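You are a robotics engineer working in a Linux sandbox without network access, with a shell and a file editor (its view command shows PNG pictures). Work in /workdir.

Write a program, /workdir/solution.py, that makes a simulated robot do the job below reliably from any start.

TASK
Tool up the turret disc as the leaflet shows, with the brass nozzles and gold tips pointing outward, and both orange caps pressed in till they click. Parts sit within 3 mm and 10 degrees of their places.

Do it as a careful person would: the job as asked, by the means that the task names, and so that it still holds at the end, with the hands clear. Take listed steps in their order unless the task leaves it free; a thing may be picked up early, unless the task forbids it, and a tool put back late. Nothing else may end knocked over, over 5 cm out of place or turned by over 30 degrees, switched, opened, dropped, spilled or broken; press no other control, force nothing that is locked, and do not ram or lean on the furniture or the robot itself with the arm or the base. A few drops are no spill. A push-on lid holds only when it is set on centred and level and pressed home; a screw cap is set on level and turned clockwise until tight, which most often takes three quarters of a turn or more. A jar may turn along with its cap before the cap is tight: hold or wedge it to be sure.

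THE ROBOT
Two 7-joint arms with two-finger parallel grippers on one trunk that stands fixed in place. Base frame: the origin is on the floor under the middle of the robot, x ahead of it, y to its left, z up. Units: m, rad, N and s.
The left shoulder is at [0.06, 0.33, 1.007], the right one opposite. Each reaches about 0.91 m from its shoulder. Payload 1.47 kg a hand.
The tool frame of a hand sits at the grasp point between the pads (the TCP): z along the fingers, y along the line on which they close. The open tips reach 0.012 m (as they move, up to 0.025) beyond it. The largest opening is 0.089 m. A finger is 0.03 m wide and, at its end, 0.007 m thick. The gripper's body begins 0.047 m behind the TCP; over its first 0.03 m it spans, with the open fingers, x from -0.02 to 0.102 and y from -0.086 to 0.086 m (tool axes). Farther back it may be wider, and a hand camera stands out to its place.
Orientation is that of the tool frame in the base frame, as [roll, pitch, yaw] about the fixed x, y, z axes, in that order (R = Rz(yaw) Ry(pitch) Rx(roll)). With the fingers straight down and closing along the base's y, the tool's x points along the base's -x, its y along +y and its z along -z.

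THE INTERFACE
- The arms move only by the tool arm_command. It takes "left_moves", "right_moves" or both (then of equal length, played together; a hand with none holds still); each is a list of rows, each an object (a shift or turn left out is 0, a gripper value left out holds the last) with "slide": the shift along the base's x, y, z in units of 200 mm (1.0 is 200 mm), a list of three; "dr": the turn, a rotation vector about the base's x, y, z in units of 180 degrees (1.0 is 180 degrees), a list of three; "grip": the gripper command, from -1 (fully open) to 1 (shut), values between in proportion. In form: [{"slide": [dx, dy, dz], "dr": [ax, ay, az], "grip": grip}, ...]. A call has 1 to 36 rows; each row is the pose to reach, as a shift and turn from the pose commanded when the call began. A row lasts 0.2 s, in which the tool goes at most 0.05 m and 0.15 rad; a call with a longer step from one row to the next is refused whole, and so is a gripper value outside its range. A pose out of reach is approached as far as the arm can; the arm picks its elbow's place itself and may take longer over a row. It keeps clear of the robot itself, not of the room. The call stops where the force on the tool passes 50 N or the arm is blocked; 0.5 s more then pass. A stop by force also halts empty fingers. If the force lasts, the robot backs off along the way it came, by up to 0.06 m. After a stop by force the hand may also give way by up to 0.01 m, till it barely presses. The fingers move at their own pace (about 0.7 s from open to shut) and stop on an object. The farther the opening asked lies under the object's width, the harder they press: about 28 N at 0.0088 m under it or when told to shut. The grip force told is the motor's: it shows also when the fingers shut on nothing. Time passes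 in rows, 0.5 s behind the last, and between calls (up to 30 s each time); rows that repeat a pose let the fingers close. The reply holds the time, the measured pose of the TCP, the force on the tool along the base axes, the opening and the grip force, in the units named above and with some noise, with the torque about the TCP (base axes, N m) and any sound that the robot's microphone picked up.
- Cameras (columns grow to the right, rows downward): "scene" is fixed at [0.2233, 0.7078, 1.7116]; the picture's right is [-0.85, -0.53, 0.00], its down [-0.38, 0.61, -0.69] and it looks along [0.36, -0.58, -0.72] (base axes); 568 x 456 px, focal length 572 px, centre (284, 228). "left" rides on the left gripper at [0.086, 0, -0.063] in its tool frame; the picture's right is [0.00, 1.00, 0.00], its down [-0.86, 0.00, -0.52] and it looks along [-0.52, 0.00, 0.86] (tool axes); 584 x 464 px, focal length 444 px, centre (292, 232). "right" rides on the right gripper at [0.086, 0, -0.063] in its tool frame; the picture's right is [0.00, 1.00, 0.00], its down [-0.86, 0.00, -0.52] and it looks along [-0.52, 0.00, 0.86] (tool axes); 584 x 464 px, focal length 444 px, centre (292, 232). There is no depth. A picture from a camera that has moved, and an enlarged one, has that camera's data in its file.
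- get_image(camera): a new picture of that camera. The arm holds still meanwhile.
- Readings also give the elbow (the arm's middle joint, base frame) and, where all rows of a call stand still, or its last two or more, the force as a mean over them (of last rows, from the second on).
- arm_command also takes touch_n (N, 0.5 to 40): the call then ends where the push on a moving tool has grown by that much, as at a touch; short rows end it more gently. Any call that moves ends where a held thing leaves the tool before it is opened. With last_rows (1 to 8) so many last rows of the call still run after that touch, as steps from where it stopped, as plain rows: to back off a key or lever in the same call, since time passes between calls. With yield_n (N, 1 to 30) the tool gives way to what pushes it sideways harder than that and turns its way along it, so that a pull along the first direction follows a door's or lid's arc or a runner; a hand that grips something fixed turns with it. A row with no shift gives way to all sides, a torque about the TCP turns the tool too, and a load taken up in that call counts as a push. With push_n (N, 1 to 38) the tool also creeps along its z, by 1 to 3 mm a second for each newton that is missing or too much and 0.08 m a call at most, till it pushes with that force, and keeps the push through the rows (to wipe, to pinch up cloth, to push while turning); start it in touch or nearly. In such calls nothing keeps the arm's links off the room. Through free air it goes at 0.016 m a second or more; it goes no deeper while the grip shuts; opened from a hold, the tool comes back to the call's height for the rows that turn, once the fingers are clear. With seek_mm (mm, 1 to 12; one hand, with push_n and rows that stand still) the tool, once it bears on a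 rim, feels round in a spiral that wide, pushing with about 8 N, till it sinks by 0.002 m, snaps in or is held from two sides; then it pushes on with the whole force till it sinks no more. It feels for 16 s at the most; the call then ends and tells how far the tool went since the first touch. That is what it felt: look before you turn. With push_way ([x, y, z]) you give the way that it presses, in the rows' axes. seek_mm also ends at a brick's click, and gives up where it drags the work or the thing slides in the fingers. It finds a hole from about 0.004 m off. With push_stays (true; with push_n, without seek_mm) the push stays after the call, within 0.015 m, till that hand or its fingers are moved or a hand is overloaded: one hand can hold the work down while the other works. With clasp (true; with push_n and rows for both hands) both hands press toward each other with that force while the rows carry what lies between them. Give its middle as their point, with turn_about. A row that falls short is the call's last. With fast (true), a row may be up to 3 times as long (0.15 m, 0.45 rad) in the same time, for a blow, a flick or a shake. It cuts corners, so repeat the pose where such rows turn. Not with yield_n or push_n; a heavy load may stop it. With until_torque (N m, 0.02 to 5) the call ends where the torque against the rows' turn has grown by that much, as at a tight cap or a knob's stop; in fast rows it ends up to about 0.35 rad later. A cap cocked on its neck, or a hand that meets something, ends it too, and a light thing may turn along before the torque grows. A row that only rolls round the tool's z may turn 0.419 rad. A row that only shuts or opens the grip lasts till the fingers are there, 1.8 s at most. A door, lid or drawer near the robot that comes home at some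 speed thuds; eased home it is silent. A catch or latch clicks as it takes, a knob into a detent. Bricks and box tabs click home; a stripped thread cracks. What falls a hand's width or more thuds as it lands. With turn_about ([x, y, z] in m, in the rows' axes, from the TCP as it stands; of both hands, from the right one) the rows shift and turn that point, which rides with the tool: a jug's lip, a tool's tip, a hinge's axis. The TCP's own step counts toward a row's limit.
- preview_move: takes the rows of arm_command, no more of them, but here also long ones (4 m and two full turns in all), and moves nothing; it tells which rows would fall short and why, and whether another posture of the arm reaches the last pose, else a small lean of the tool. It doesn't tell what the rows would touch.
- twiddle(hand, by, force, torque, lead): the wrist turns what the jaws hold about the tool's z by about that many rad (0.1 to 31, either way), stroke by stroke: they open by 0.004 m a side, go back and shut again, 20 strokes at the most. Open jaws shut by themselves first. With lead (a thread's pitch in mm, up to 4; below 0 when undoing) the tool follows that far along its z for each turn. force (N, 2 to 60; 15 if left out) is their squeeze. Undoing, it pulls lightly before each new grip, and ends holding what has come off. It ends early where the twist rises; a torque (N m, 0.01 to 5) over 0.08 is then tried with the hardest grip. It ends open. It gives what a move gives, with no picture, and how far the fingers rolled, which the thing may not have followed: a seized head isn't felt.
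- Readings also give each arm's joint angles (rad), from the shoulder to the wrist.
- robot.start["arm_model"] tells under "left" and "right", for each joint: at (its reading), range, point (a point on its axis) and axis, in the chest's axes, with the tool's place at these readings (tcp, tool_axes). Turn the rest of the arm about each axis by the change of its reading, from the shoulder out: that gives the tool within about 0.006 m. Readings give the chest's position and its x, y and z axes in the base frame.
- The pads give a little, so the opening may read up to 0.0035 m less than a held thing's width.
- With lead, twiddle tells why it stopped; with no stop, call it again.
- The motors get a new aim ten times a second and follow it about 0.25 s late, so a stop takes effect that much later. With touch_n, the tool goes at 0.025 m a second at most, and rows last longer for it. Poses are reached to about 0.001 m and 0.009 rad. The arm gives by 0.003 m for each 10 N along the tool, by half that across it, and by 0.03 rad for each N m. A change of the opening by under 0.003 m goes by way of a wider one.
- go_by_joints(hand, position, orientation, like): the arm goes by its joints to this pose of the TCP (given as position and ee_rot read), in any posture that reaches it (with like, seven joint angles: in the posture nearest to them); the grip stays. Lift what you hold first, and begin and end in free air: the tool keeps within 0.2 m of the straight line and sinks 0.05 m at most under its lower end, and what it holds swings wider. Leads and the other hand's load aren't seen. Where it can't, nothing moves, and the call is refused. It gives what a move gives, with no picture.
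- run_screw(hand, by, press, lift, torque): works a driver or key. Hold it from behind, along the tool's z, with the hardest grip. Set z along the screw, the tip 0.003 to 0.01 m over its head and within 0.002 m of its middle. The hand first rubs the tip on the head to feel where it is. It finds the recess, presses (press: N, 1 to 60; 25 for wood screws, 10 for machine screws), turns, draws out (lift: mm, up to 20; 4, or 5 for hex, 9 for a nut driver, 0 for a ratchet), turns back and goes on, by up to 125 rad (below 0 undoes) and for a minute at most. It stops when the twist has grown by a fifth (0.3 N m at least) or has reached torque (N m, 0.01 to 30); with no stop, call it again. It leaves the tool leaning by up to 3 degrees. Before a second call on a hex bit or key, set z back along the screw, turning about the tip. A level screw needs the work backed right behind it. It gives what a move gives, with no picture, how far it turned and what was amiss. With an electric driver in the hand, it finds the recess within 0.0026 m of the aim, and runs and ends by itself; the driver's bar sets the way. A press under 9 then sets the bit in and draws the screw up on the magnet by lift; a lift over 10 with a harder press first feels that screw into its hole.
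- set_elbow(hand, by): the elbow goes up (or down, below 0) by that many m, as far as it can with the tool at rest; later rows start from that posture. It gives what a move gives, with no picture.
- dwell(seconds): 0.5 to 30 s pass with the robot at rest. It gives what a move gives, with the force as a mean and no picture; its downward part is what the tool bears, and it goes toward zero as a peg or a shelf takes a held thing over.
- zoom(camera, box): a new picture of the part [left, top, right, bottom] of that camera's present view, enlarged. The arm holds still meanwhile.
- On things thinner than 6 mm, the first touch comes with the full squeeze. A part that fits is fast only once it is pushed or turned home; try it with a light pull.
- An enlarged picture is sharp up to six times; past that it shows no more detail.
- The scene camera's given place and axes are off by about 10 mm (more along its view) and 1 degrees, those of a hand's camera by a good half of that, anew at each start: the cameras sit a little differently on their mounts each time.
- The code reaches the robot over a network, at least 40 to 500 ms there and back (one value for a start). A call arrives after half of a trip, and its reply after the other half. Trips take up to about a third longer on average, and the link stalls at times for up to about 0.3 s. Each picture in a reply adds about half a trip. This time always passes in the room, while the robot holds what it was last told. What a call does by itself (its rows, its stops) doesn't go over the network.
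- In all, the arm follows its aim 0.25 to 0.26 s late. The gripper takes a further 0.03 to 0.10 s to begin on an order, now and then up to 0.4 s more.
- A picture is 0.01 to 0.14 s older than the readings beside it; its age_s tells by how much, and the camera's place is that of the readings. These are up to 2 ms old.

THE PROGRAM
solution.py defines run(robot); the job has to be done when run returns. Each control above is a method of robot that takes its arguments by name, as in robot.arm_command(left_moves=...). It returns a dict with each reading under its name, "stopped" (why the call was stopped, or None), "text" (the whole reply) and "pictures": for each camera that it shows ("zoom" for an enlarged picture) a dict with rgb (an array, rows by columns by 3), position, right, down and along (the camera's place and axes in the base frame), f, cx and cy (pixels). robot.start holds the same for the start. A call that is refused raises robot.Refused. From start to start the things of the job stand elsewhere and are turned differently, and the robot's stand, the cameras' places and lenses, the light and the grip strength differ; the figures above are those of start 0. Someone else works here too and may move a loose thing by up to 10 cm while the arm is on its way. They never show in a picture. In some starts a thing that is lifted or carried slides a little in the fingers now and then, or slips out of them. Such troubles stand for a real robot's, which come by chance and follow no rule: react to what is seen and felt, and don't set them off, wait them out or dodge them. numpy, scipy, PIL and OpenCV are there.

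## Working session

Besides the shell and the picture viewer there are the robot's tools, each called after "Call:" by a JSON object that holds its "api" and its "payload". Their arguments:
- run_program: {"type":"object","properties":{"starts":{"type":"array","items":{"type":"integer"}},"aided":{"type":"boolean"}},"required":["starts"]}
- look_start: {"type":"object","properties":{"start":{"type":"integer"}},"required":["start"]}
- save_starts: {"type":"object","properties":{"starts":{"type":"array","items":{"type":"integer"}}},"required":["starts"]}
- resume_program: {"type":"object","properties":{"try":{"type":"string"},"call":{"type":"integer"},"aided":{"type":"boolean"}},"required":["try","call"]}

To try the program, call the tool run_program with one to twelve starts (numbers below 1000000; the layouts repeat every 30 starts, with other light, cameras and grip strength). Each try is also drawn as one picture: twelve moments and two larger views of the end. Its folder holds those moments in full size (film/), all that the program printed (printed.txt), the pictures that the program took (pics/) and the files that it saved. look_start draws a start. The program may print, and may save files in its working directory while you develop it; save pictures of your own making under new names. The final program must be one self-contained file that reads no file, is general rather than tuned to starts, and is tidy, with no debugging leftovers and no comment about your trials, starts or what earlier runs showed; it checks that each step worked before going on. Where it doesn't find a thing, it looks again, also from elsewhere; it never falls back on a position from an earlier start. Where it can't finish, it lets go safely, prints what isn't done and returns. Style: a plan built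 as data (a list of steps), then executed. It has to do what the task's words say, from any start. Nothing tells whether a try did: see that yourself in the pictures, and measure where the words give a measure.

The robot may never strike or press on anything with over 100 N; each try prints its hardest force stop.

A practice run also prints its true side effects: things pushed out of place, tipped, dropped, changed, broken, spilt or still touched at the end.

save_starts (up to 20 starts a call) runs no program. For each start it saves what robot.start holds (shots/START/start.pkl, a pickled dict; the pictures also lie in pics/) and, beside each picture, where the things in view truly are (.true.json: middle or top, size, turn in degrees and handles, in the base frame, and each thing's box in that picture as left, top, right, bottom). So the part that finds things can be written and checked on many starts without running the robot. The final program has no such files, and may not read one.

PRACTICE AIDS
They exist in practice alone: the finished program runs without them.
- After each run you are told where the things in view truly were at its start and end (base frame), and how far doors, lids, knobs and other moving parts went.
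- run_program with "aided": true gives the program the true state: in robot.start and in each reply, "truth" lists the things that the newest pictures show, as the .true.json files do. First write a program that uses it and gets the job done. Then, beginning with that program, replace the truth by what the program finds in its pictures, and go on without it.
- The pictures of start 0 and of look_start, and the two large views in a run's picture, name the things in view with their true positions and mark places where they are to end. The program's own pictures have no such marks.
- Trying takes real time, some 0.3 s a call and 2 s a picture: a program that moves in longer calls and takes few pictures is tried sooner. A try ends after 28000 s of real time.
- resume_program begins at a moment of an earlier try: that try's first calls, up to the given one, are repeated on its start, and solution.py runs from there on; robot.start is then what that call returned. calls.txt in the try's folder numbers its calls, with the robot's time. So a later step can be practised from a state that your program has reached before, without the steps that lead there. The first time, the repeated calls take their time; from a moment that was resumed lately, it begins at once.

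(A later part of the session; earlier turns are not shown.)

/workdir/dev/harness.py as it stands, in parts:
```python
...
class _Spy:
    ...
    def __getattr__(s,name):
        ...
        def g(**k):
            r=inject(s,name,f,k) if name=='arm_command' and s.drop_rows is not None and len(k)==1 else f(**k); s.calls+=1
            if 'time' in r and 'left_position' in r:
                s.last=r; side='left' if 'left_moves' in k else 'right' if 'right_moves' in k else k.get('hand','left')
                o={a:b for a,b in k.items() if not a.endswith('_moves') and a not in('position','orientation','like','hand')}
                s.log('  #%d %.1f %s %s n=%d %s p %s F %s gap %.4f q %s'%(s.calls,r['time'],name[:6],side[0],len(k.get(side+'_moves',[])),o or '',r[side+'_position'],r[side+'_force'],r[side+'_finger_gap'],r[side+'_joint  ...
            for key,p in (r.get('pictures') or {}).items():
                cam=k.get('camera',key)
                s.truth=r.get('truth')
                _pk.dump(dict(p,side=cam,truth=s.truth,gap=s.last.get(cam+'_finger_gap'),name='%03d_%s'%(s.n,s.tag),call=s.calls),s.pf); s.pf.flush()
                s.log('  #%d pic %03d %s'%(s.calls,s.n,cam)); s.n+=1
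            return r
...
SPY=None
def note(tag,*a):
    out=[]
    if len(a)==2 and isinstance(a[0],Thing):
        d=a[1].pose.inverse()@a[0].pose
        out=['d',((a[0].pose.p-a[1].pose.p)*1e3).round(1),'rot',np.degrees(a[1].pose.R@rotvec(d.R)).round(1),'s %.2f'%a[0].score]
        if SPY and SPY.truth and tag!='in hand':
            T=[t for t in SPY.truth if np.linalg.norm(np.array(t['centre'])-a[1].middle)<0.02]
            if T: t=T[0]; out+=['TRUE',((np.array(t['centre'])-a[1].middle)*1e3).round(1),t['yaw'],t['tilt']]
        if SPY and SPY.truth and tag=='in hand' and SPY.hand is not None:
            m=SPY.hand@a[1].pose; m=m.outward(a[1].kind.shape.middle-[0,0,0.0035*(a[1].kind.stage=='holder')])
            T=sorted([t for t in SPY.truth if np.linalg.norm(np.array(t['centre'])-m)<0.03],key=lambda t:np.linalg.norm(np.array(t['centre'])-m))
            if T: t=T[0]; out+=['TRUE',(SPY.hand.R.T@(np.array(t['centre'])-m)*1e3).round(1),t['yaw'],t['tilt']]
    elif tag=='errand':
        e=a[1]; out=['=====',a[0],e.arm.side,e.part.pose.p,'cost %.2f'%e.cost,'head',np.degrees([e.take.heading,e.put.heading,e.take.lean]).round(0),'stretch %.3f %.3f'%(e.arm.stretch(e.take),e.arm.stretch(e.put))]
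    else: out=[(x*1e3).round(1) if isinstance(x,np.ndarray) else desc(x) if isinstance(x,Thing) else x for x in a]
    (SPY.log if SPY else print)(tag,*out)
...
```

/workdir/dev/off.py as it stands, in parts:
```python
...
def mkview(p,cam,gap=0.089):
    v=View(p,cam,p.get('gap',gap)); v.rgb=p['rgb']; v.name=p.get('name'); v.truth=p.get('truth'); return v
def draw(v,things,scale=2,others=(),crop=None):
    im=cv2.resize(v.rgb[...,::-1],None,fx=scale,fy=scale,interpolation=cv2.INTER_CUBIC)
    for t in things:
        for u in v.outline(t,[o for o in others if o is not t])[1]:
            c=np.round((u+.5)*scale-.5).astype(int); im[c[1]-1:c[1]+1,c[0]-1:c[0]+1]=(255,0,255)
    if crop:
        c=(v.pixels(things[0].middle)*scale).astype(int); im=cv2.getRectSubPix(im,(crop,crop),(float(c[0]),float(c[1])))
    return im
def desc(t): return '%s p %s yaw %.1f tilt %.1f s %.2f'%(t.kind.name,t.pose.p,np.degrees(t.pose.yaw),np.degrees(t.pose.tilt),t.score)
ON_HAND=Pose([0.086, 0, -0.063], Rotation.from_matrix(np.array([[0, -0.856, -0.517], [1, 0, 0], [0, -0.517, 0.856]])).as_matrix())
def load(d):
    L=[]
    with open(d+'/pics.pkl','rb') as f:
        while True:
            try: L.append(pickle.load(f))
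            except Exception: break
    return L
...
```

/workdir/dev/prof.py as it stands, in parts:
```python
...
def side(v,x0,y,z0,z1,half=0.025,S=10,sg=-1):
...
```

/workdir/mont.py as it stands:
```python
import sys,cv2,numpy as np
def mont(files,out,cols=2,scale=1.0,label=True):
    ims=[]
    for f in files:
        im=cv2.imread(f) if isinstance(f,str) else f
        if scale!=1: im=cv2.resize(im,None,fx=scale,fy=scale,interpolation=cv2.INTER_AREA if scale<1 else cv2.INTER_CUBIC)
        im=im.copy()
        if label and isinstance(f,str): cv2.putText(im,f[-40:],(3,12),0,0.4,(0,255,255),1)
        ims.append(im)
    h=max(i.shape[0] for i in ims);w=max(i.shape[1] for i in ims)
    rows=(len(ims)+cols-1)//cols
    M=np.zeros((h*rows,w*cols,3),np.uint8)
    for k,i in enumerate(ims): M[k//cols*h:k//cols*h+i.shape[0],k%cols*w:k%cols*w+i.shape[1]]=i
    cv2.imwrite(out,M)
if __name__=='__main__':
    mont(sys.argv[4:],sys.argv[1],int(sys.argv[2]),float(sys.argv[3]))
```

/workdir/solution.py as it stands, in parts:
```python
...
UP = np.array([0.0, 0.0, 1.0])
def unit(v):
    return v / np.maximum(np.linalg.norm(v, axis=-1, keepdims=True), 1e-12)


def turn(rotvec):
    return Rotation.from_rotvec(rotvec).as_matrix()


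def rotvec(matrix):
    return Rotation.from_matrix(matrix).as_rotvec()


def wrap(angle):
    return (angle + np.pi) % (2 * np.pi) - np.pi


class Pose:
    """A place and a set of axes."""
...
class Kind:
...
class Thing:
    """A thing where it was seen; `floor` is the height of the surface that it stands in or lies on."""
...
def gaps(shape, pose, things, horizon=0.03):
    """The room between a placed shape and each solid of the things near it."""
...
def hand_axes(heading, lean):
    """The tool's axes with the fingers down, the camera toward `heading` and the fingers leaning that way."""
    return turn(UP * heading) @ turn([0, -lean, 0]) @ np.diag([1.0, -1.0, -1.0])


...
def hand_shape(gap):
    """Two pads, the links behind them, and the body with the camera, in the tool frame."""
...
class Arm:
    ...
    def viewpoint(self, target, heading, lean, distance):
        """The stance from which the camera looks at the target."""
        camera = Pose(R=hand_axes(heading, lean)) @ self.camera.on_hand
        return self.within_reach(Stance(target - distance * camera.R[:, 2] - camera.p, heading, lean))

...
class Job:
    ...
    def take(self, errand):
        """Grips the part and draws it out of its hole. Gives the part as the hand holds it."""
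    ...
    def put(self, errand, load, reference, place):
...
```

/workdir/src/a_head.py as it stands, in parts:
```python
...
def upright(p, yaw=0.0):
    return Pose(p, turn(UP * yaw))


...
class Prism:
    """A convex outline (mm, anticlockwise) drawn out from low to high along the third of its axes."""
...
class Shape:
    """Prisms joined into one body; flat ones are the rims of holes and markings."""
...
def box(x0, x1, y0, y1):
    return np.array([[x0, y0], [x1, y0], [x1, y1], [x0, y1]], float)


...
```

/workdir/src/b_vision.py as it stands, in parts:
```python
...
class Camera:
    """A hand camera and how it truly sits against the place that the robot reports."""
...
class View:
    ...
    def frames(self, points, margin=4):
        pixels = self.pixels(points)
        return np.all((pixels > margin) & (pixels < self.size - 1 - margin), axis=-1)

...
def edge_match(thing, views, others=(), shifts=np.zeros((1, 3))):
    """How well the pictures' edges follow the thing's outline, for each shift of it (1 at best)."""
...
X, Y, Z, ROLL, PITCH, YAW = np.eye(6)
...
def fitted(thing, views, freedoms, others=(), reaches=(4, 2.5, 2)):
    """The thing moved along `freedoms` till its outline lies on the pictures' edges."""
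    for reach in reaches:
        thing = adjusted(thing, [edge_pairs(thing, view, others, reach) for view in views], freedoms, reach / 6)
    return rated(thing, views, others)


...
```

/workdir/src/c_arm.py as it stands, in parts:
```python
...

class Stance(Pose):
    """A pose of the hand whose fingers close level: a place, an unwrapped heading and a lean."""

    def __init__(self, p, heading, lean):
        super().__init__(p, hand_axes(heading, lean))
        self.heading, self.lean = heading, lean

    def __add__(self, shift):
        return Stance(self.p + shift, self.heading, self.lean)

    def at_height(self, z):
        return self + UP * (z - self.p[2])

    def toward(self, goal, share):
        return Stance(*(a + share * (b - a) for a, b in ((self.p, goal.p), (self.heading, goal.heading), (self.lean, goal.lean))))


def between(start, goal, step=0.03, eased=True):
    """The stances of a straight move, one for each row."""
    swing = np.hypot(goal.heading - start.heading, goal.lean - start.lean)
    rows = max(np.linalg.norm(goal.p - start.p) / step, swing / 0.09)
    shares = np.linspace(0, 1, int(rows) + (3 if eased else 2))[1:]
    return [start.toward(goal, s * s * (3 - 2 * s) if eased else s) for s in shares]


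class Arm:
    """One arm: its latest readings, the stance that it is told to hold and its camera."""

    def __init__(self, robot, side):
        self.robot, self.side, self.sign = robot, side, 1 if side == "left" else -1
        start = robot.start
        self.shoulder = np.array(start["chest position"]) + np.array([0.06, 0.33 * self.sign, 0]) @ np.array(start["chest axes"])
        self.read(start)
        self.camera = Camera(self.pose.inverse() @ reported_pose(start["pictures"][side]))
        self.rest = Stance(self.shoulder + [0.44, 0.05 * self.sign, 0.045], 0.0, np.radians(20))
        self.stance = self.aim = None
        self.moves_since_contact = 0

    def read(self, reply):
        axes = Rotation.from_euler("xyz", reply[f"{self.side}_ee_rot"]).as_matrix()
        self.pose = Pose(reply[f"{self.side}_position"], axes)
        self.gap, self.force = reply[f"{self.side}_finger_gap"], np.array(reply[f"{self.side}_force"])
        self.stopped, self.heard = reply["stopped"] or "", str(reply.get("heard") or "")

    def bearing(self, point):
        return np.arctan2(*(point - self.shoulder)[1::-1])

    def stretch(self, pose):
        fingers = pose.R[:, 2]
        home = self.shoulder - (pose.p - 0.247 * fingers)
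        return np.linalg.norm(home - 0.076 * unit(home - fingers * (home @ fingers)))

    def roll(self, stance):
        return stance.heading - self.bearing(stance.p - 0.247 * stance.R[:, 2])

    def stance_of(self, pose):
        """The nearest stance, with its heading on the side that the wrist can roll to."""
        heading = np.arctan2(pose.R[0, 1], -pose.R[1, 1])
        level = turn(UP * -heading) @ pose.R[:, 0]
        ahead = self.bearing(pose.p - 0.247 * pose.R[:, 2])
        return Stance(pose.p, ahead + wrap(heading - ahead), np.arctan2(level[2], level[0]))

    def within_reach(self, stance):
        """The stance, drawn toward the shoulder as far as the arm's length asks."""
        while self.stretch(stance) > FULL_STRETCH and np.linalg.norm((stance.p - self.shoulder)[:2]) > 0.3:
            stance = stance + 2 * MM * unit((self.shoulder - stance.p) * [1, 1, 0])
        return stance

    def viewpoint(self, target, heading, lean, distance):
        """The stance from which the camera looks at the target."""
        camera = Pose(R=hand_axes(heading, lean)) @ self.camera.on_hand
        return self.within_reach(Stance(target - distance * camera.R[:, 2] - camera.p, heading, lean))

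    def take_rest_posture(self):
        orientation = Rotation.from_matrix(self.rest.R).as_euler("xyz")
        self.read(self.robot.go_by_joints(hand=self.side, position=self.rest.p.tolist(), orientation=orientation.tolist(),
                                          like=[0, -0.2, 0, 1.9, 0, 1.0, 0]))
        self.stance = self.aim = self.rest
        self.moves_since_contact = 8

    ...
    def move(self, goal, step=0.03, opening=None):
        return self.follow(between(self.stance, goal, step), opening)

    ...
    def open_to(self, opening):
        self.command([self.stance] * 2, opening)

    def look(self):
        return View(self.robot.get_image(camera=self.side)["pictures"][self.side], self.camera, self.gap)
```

View /workdir/pics/a.png

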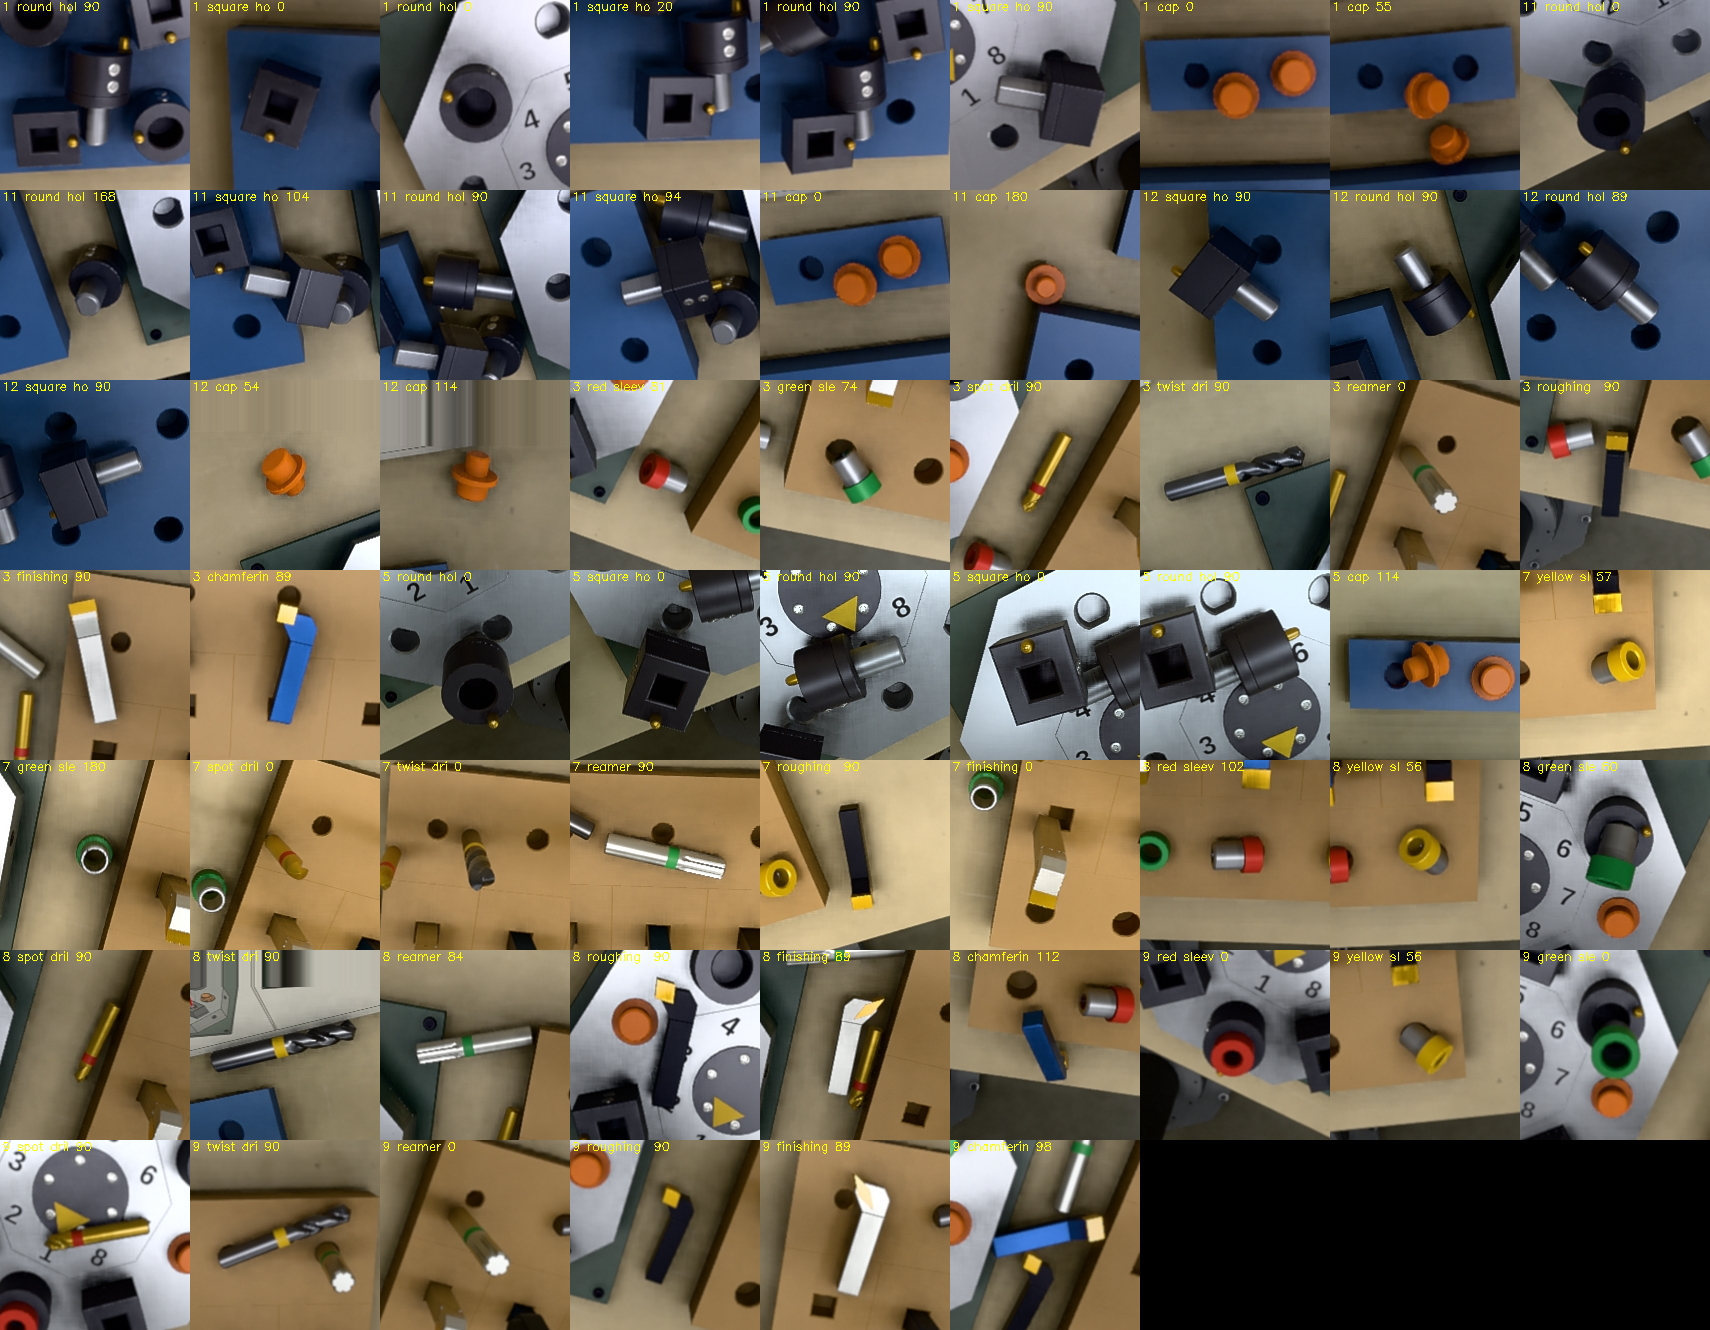

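```bash
cd /workdir && cp -r src dev/src_v1 && python - <<'E'
s=open('src/c_arm.py').read()
a=s.index('class Stance(Pose):'); b=s.index('class Arm:')
s=s[:a]+'''class Stance(Pose):
    """A pose of the hand: fingers down and camera toward an unwrapped heading, then swung about a level axis."""

    def __init__(self, p, heading, swing):
        super().__init__(p, turn(swing) @ hand_axes(heading, 0))
        self.heading, self.swing = heading, np.array(swing, float)

    def __add__(self, shift):
        return Stance(self.p + shift, self.heading, self.swing)

    def at_height(self, z):
        return self + UP * (z - self.p[2])

    def drawn_back(self, length):
        return self + -length * self.R[:, 2]

    def toward(self, goal, share):
        return Stance(*(a + share * (b - a) for a, b in ((self.p, goal.p), (self.heading, goal.heading), (self.swing, goal.swing))))


def leaning(p, heading, lean):
    """The stance whose fingers close level and lean toward the camera's side."""
    return Stance(p, heading, lean * np.array([np.sin(heading), -np.cos(heading), 0]))


def between(start, goal, step=0.03, eased=True):
    """The stances of a straight move, one for each row."""
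    angle = np.hypot(goal.heading - start.heading, np.linalg.norm(goal.swing - start.swing))
    rows = max(np.linalg.norm(goal.p - start.p) / step, angle / 0.09)
    shares = np.linspace(0, 1, int(rows) + (3 if eased else 2))[1:]
    return [start.toward(goal, s * s * (3 - 2 * s) if eased else s) for s in shares]


'''+s[b:]
s=s.replace("self.rest = Stance(self.shoulder","self.rest = leaning(self.shoulder")
s=s.replace("return self.within_reach(Stance(target - distance","return self.within_reach(leaning(target - distance")
a=s.index('    def stance_of(self, pose):'); b=s.index('    def within_reach')
s=s[:a]+'''    def stance_of(self, pose):
        """The pose as a stance, with its heading on the side that the wrist can roll to."""
        fingers = pose.R[:, 2]
        swing = unit(np.cross(-UP, fingers)) * np.arccos(np.clip(-fingers[2], -1, 1))
        ahead = self.bearing(pose.p - 0.247 * fingers)
        return Stance(pose.p, ahead + wrap(Pose(R=turn(-swing) @ pose.R).yaw - ahead), swing)

'''+s[b:]
open('src/c_arm.py','w').write(s)
h=open('dev/harness.py').read()
h=h.replace("np.degrees([e.take.heading,e.put.heading,e.take.lean])","np.degrees([e.take.heading,e.put.heading,np.linalg.norm(e.take.swing)])").replace("r[side+'_joint angles'][3:]","np.round(r[side+'_joint angles'],2).tolist()")
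open('dev/harness.py','w').write(h)
E
cat > dev/e11.py <<'E'
def run(robot):
    global SPY
    robot=SPY=_Spy(robot); job=Job(robot); L,R=job.arms
    for a in job.arms: a.take_rest_posture()
    c=np.array([0.62,0,1.06]); r=np.radians
    def go(a,g,step=0.03):
        ok=a.move(g,step)
        note('  ->',a.side,ok,a.pose.p-g.p,np.degrees(np.linalg.norm(rotvec(a.pose.R@g.R.T))).round(1),a.stopped,a.force.round(1).tolist(),'stretch %.3f roll %.0f'%(a.stretch(g),np.degrees(a.roll(g))))
        if not ok: a.stance=a.aim=a.stance_of(a.pose); note(robot.last['text'][:300])
    # (name, swing each, heading L, heading R, gaps, TCP offsets)
    for name,sw,hl,hr,gl,gr in [('lying below',45,90,-90,0.016,0.040),('lying cross',45,90,0,0.019,0.066),('lying top',45,-90,-90,0.016,0.04),('axial',85,0,0,0.019,0.066),('axial2',85,90,0,0.016,0.044),('narrow',33,90,-90,0.016,0.04)]:
        note('=====',name)
        SL=Stance(c,r(hl),[-r(sw),0,0]); SR=Stance(c,r(hr),[r(sw),0,0])
        SL=SL.drawn_back(0.025+(0.002 if sw>80 else 0.013)); SR=SR.drawn_back(0.025+(0.002 if sw>80 else 0.013))
        note('model gap',gaps(hand_shape(gl),SL,[Thing(Kind('h','',hand_shape(gr),()),SR,0)]).min())
        L.open_to(gl); R.open_to(gr)
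        go(R,SR.drawn_back(0.08)); go(L,SL); go(R,SR.drawn_back(0.02),0.012); go(R,SR,0.005)
        robot.get_image(camera='scene'); R.look(); L.look()
        go(L,SL.drawn_back(0.1)); go(R,SR.drawn_back(0.1))
    for a in job.arms: go(a,a.rest)
E
cat src/[a-z]_*.py dev/harness.py dev/e11.py > solution.py && python -c "import solution"
```

```text
(no output)
```

Call:
{"api": "run_program", "payload": {"starts": [0]}}

```text
start 0: the program ran to its end; ended at 140 s after 71 calls; force stops 0; side effects: none; picture: runs/017_start0/film.png
truly, at the start (base frame, m): round holder middle [0.597, 0.4, 0.781], turned -180.0 degrees; square holder middle [0.597, 0.318, 0.781], turned -90.0 degrees; round holder middle [0.598, 0.24, 0.781], turned 90.0 degrees; square holder middle [0.68, 0.4, 0.781], turned -180.0 degrees; round holder middle [0.682, 0.32, 0.781], turned 0.0 degrees; square holder middle [0.68, 0.24, 0.781], turned -180.0 degrees; red sleeve middle [0.585, -0.32, 0.768], turned -90.0 degrees; spot drill middle [0.755, -0.245, 0.785], turned -90.0 degrees; yellow sleeve middle [0.585, -0.395, 0.768], turned -90.0 degrees; twist drill middle [0.755, -0.32, 0.8], turned -90.0 degrees; green sleeve middle [0.585, -0.245, 0.768], turned -90.0 degrees; reamer middle [0.755, -0.395, 0.793], turned -90.0 degrees; roughing tool middle [0.663, -0.395, 0.79], turned -180.0 degrees; finishing tool middle [0.663, -0.245, 0.79], turned -180.0 degrees; chamfering tool middle [0.663, -0.32, 0.79], turned -180.0 degrees; blanking cap middle [0.8, 0.355, 0.762], turned 180.0 degrees
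truly, at the end (base frame, m): round holder middle [0.597, 0.4, 0.781], turned -180.0 degrees; square holder middle [0.597, 0.318, 0.781], turned -90.0 degrees; square holder middle [0.68, 0.4, 0.781], turned -180.0 degrees; round holder middle [0.682, 0.32, 0.781], turned 0.0 degrees; square holder middle [0.68, 0.24, 0.781], turned -180.0 degrees; red sleeve middle [0.585, -0.32, 0.768], turned -90.0 degrees; spot drill middle [0.755, -0.245, 0.785], turned -90.0 degrees; yellow sleeve middle [0.585, -0.395, 0.768], turned -90.0 degrees; twist drill middle [0.755, -0.32, 0.8], turned -90.0 degrees; green sleeve middle [0.585, -0.245, 0.768], turned -90.0 degrees; reamer middle [0.755, -0.395, 0.793], turned -90.0 degrees; roughing tool middle [0.663, -0.395, 0.79], turned -180.0 degrees; finishing tool middle [0.663, -0.245, 0.79], turned -180.0 degrees; chamfering tool middle [0.663, -0.32, 0.79], turned -180.0 degrees; blanking cap middle [0.8, 0.355, 0.762], turned 180.0 degrees; blanking cap middle [0.8, 0.285, 0.762], turned 180.0 degrees
```

```bash
cd /workdir && grep -v 'pic ' runs/017_start0/log.txt | sed -e 's/arm_co//' -e 's/ F \[[^]]*\]//' | grep -v 'n=2 ' | cut -c1-260 | awk '/=====|model|False|stopped|short/ || (/ -> / && c++%6==3) || (/#/ && d++%2==0)' | head -70; cat > /tmp/v.py <<'E'
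exec(open('dev/off.py').read())
L=load('runs/017_start0'); ims=[p['rgb'][...,::-1] for p in L if p['side']=='scene']
mont(ims,'pics/a.png',3,0.9)
E
python /tmp/v.py
```

```text
  #1 3.7 go_by_ l n=0  p [0.5, 0.3797, 1.0519] gap 0.0888 q [-0.31, -0.39, 0.16, 2.29, 0.14, 0.9, -0.22]  
===== lying below
model gap 0.002845319439578206
  #5 15.7  r n=22  p [0.6196, -0.0842, 1.1439] gap 0.0397 q [-0.13, 0.33, 0.36, 1.36, 0.68, 1.35, 1.66]  
  #7 22.9  r n=7  p [0.6195, -0.0406, 1.1006] gap 0.0397 q [-0.07, 0.35, 0.38, 1.45, 0.68, 1.2, 1.65]  
  -> right True [ 0.8 -0.1 -0.1] 0.3  [0.8, -0.5, 0.7] stretch 0.553 roll -103
  #12 27.8  l n=6  p [0.6196, 0.099, 1.1576] gap 0.0156 q [-0.17, 0.33, 0.36, 1.32, 0.67, 1.4, 1.66]  
===== lying cross
model gap 0.003301577799874812
  #16 36.7  r n=20  p [0.6201, -0.083, 1.143] gap 0.0655 q [-0.27, 0.35, 0.55, 1.36, 0.6, 1.32, 0.13]  
  #18 40.6  r n=7  p [0.6197, -0.0405, 1.1008] gap 0.0655 q [-0.21, 0.38, 0.57, 1.45, 0.59, 1.17, 0.12]  
  -> right True [-0.1  0.1 -0.7] 0.2  [0.2, 0.0, 0.5] stretch 0.553 roll -13
  #23 45.5  l n=6  p [0.6204, 0.0976, 1.1571] gap 0.0186 q [-0.2, 0.34, 0.41, 1.31, 0.65, 1.39, 1.67]  
===== lying top
model gap 0.0028453194395782026
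  #27 55.1  r n=20  p [0.6199, -0.0833, 1.1434] gap 0.0394 q [-0.14, 0.33, 0.37, 1.36, 0.66, 1.34, 1.66]  
  #29 63.9  l n=13  p [0.6202, 0.0268, 1.0874] gap 0.0156 q [-0.36, 0.46, 0.83, 1.48, 0.45, 1.08, -1.38]  
  #31 68.0  r n=7  p [0.6199, -0.0271, 1.0875] gap 0.0394 q [-0.05, 0.36, 0.4, 1.47, 0.66, 1.15, 1.65]  
  -> right True [-0.1 -0.2  0.6] 0.1  [0.2, -0.6, 0.6] stretch 0.553 roll -103
  #36 72.7  r n=6  p [0.6204, -0.0977, 1.158] gap 0.0394 q [-0.15, 0.33, 0.36, 1.31, 0.67, 1.4, 1.67]  
===== axial
model gap 0.011657990099116
  #40 85.4  l n=22  p [0.6204, 0.0269, 1.0625] gap 0.0188 q [-0.52, 0.58, 0.84, 1.73, 1.25, 1.11, -0.54]  
  #42 89.3  r n=6  p [0.62, -0.0273, 1.0625] gap 0.0658 q [-0.38, 0.51, 0.63, 1.73, 1.36, 1.2, -0.56]  
  -> right True [ 0.  -0.4  0.1] 0.3  [0.2, 0.5, -0.4] stretch 0.492 roll -6
  #47 94.1  r n=6  p [0.6199, -0.1268, 1.0709] gap 0.0658 q [-0.53, 0.48, 0.56, 1.73, 1.28, 1.41, -0.54]  
===== axial2
model gap 0.006520174930656335
  #51 102.4  l n=20  p [0.62, 0.0271, 1.0619] gap 0.0157 q [-0.46, 0.55, 0.75, 1.73, 1.3, 1.15, 1.02]  
  #53 106.3  r n=6  p [0.6201, -0.0264, 1.0621] gap 0.0435 q [-0.37, 0.51, 0.62, 1.72, 1.35, 1.21, -0.56]  
  -> right True [ 0.1  0.5 -0.3] 0.2  [0.4, 0.4, -1.1] stretch 0.492 roll -6
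  #58 111.0  r n=6  p [0.6203, -0.1274, 1.0711] gap 0.0435 q [-0.52, 0.48, 0.56, 1.72, 1.28, 1.41, -0.54]  
===== narrow
model gap -0.0010466416665564152
  #62 121.7  l n=13  p [0.6203, 0.0205, 1.0921] gap 0.0157 q [-0.05, 0.44, 0.52, 1.31, 0.34, 1.23, 1.89]  
  #64 125.8  r n=6  p [0.6195, -0.0205, 1.0925] gap 0.0398 q [0.08, 0.41, 0.34, 1.31, 0.42, 1.25, 1.85]  
  -> right True [-0.5  0.2  0.6] 0.3  [-0.8, 0.0, -0.1] stretch 0.581 roll -107
  #69 130.6  r n=6  p [0.6204, -0.0751, 1.1755] gap 0.0398 q [0.01, 0.43, 0.32, 1.03, 0.41, 1.52, 1.88]  
  #71 140.3  r n=21  p [0.5005, -0.3797, 1.0516] gap 0.0398 q [-0.25, -0.39, 0.1, 2.29, 0.12, 0.89, -0.2]  
```

View /workdir/pics/a.png

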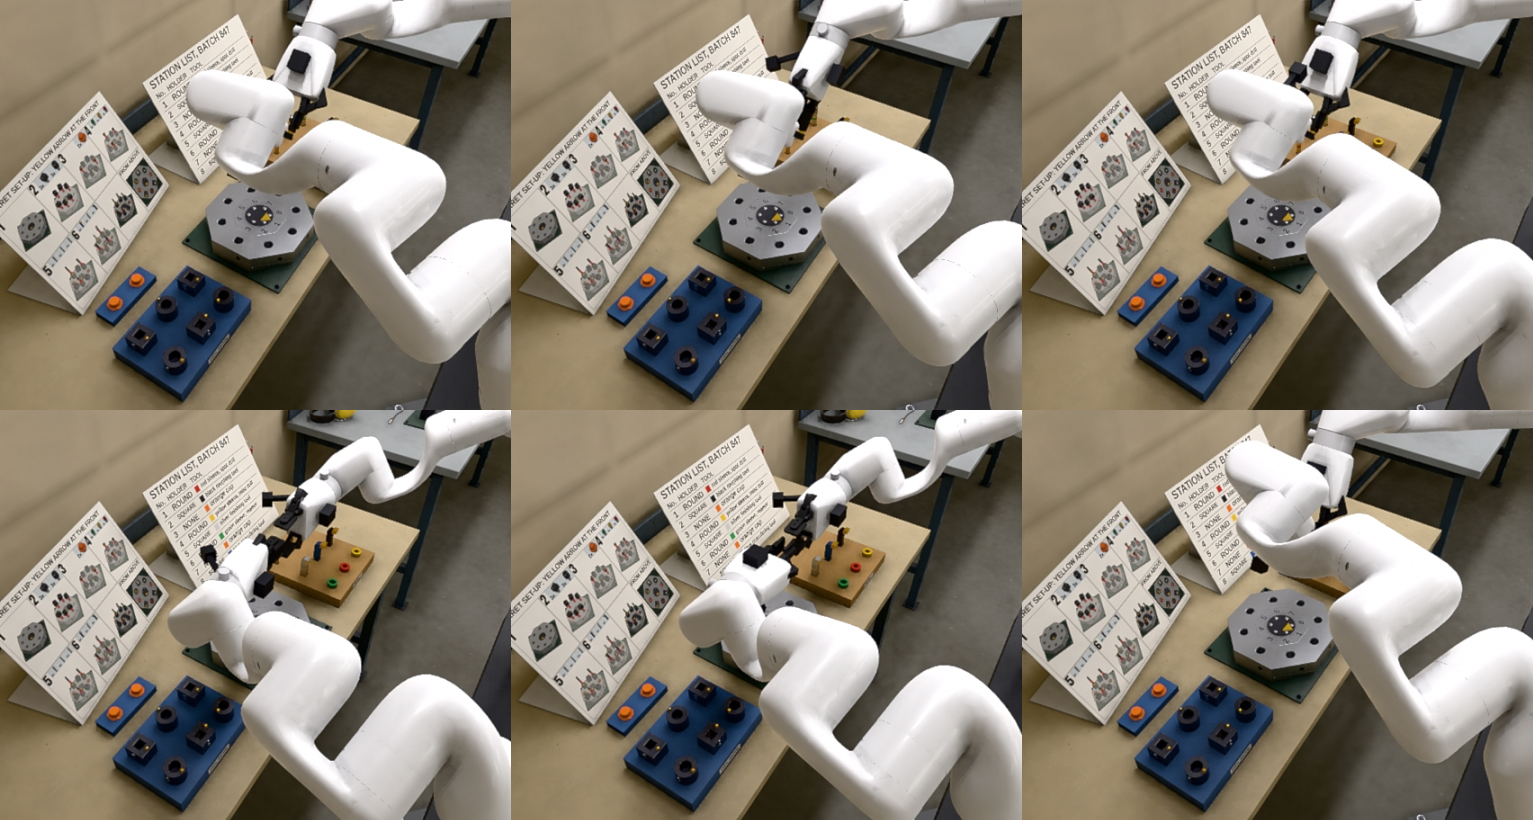

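```bash
cd /workdir && cat > /tmp/v.py <<'E'
exec(open('dev/off.py').read())
d='runs/016_start3'; L=load(d); C=pickle.load(open(d+'/cams.pkl','rb'))
cams={s:Camera(ON_HAND) for s in C}
for s in C: cams[s].mount=C[s][2]
V=[mkview(p,cams[p['side']]) for p in L[:21]]
print([(i,p['side']) for i,p in enumerate(L[:21])])
def slab(name,l,w,h): return Kind(name,'',Shape(Prism(box(-l/2,l/2,-w/2,w/2),0,h,step=5)),())
ims=[]
for name,c,dims,vs in [('tray',(0.64,0.32),(170,240,40),V[17:21]+V[8:12]),('cap',(0.8,0.32),(50,140,20),V[17:21]+V[8:12]),('block',(0.67,-0.32),(255,225,32),V[17:21]+V[8:12]),('plate',(0.66,0),(270,270,12),V[3:8]+V[12:17])]:
    res=[]
    vs=[v for v in vs if v.frames(np.array([[*c,0.76]]))[0]]
    dims=list(dims); t=Thing(slab(name,*dims),upright([*c,0.74]),0.7)
    for it in range(2):
      for k in range(3):
        sc=[]
        for e in range(-8,9):
            dd=list(dims); dd[k]+=e*(2 if k<2 else 1); sc.append((edge_match(Thing(slab(name,*dd),t.pose,0.7),vs)[0],dd))
        dims=max(sc)[1]
      t=fitted(Thing(slab(name,*dims),t.pose,0.7),vs,(X,Y,YAW))
    print(name,dims,desc(t)); ims.append(draw(vs[1],[t],1))
mont(ims,'pics/a.png',2,1)
E
python /tmp/v.py
```

```text
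[(0, 'left'), (1, 'left'), (2, 'left'), (3, 'left'), (4, 'left'), (5, 'left'), (6, 'left'), (7, 'left'), (8, 'right'), (9, 'right'), (10, 'right'), (11, 'right'), (12, 'right'), (13, 'right'), (14, 'right'), (15, 'right'), (16, 'right'), (17, 'left'), (18, 'left'), (19, 'left'), (20, 'left')]
tray [170, 240, 40] tray p [0.64   0.3198 0.74  ] yaw -0.4 tilt 0.0 s 0.81
cap [50, 140, 20] cap p [0.8    0.3185 0.74  ] yaw -0.4 tilt 0.0 s 0.87
block [287, 257, 48] block p [ 0.67 -0.32  0.74] yaw 0.0 tilt 0.0 s 0.00Traceback (most recent call last):
  File "/tmp/v.py", line 20, in <module>
    print(name,dims,desc(t)); ims.append(draw(vs[1],[t],1))
                                              ~~^^^
IndexError: list index out of range
```

View /workdir/pics/a.png

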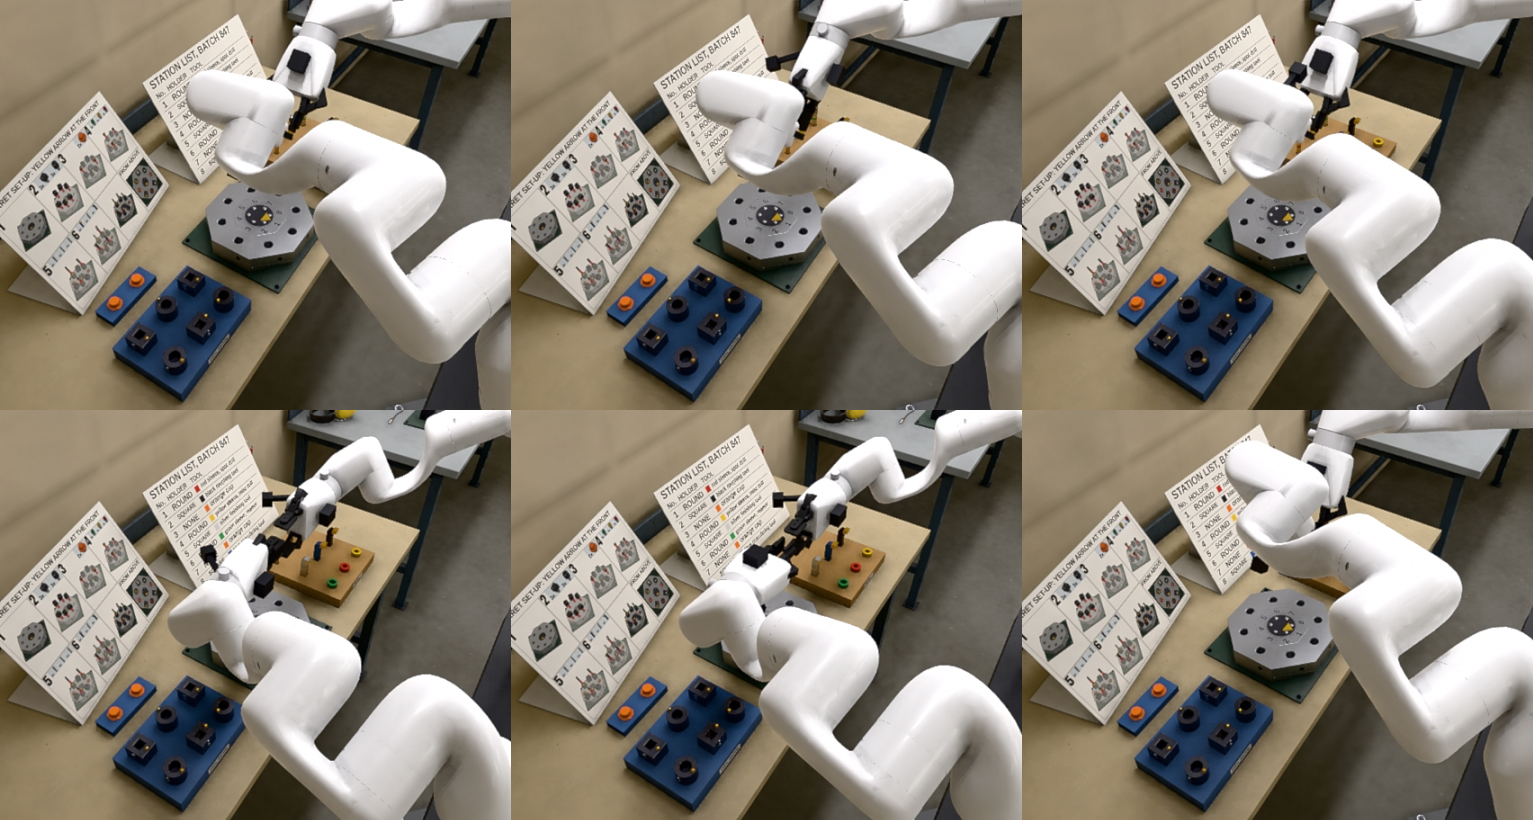

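```bash
cd /workdir && sed -i 's/(255,225,32),V\[17:21\]+V\[8:12\]/(255,225,32),V[13:17]/; s/V\[3:8\]+V\[12:17\]/V[3:13]/' /tmp/v.py && python /tmp/v.py | tail -2 && cat > dev/e12.py <<'E'
def run(robot):
    global SPY
    robot=SPY=_Spy(robot); job=Job(robot); L,R=job.arms; r=np.radians
    for a in job.arms: a.take_rest_posture()
    c=np.array([0.56,0.10,1.0])
    R.move(R.viewpoint(c+[0,0,0.05],r(90),r(121),0.3))
    for h,g in ((0,0.016),(0,0.04),(0,0.066),(180,0.028),(90,0.028),(-90,0.028)):
        L.move(leaning(c,r(min(h,165)),0),opening=g); R.look(); note('L',L.pose.p*1); _pk.dump((L.pose.p,L.pose.R,L.gap),open('L%d.pkl'%(robot.n-1),'wb'))
E
cat src/[a-z]_*.py dev/harness.py dev/e12.py > solution.py && python -c "import solution"
```

```text
block [255, 225, 32] block p [ 0.6701 -0.3198  0.74  ] yaw -0.3 tilt 0.0 s 0.70
plate [266, 266, 11] plate p [0.6607 0.0005 0.74  ] yaw -0.4 tilt 0.0 s 0.42
```

Call:
{"api": "run_program", "payload": {"starts": [3]}}

```text
start 3: the program ran to its end; ended at 43 s after 18 calls; force stops 0; side effects: none; picture: runs/018_start3/film.png
truly, at the start (base frame, m): round holder middle [0.598, 0.4, 0.781], turned 180.0 degrees; square holder middle [0.598, 0.318, 0.781], turned -90.0 degrees; round holder middle [0.598, 0.24, 0.781], turned 90.0 degrees; square holder middle [0.681, 0.4, 0.781], turned 180.0 degrees; round holder middle [0.683, 0.32, 0.781], turned 0.0 degrees; square holder middle [0.681, 0.24, 0.781], turned 180.0 degrees; spot drill middle [0.755, -0.245, 0.785], turned -90.0 degrees; yellow sleeve middle [0.585, -0.395, 0.768], turned -90.0 degrees; twist drill middle [0.755, -0.32, 0.8], turned -90.0 degrees; green sleeve middle [0.585, -0.245, 0.768], turned -90.0 degrees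; reamer middle [0.755, -0.395, 0.793], turned -90.0 degrees; roughing tool middle [0.663, -0.395, 0.79], turned 180.0 degrees; finishing tool middle [0.663, -0.245, 0.79], turned 180.0 degrees; chamfering tool middle [0.663, -0.32, 0.79], turned 180.0 degrees; blanking cap middle [0.8, 0.355, 0.762], turned 180.0 degrees; blanking cap middle [0.8, 0.285, 0.762], turned 180.0 degrees
truly, at the end (base frame, m): round holder middle [0.598, 0.4, 0.781], turned 180.0 degrees; square holder middle [0.598, 0.318, 0.781], turned -90.0 degrees; round holder middle [0.598, 0.24, 0.781], turned 90.0 degrees; square holder middle [0.681, 0.4, 0.781], turned 180.0 degrees; round holder middle [0.683, 0.32, 0.781], turned 0.0 degrees; square holder middle [0.681, 0.24, 0.781], turned 180.0 degrees; red sleeve middle [0.585, -0.32, 0.768], turned -90.0 degrees; spot drill middle [0.755, -0.245, 0.785], turned -90.0 degrees; yellow sleeve middle [0.585, -0.395, 0.768], turned -90.0 degrees; twist drill middle [0.755, -0.32, 0.8], turned -90.0 degrees; reamer middle [0.755, -0.395, 0.793], turned -90.0 degrees; roughing tool middle [0.663, -0.395, 0.79], turned 180.0 degrees; finishing tool middle [0.663, -0.245, 0.79], turned 180.0 degrees; chamfering tool middle [0.663, -0.32, 0.79], turned 180.0 degrees; blanking cap middle [0.8, 0.355, 0.762], turned 180.0 degrees; blanking cap middle [0.8, 0.285, 0.762], turned 180.0 degrees
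```

```bash
cd /workdir && cat > /tmp/v.py <<'E'
exec(open('dev/off.py').read())
d='runs/018_start3'; L=load(d); C=pickle.load(open('runs/016_start3/cams.pkl','rb'))
cam=Camera(ON_HAND); cam.mount=C['right'][2]; ims=[]
for i in (0,2,3,4):
    v=mkview(L[i],cam); p,R,g=pickle.load(open(d+'/L%d.pkl'%i,'rb'))
    t=Thing(Kind('h','',hand_shape(round(g,3)),()),Pose(p,R),0)
    im=draw(v,[t],2); ims.append(im[:,200:1000])
mont(ims,'pics/a.png',2,0.9)
E
python /tmp/v.py
```

```text
(no output)
```

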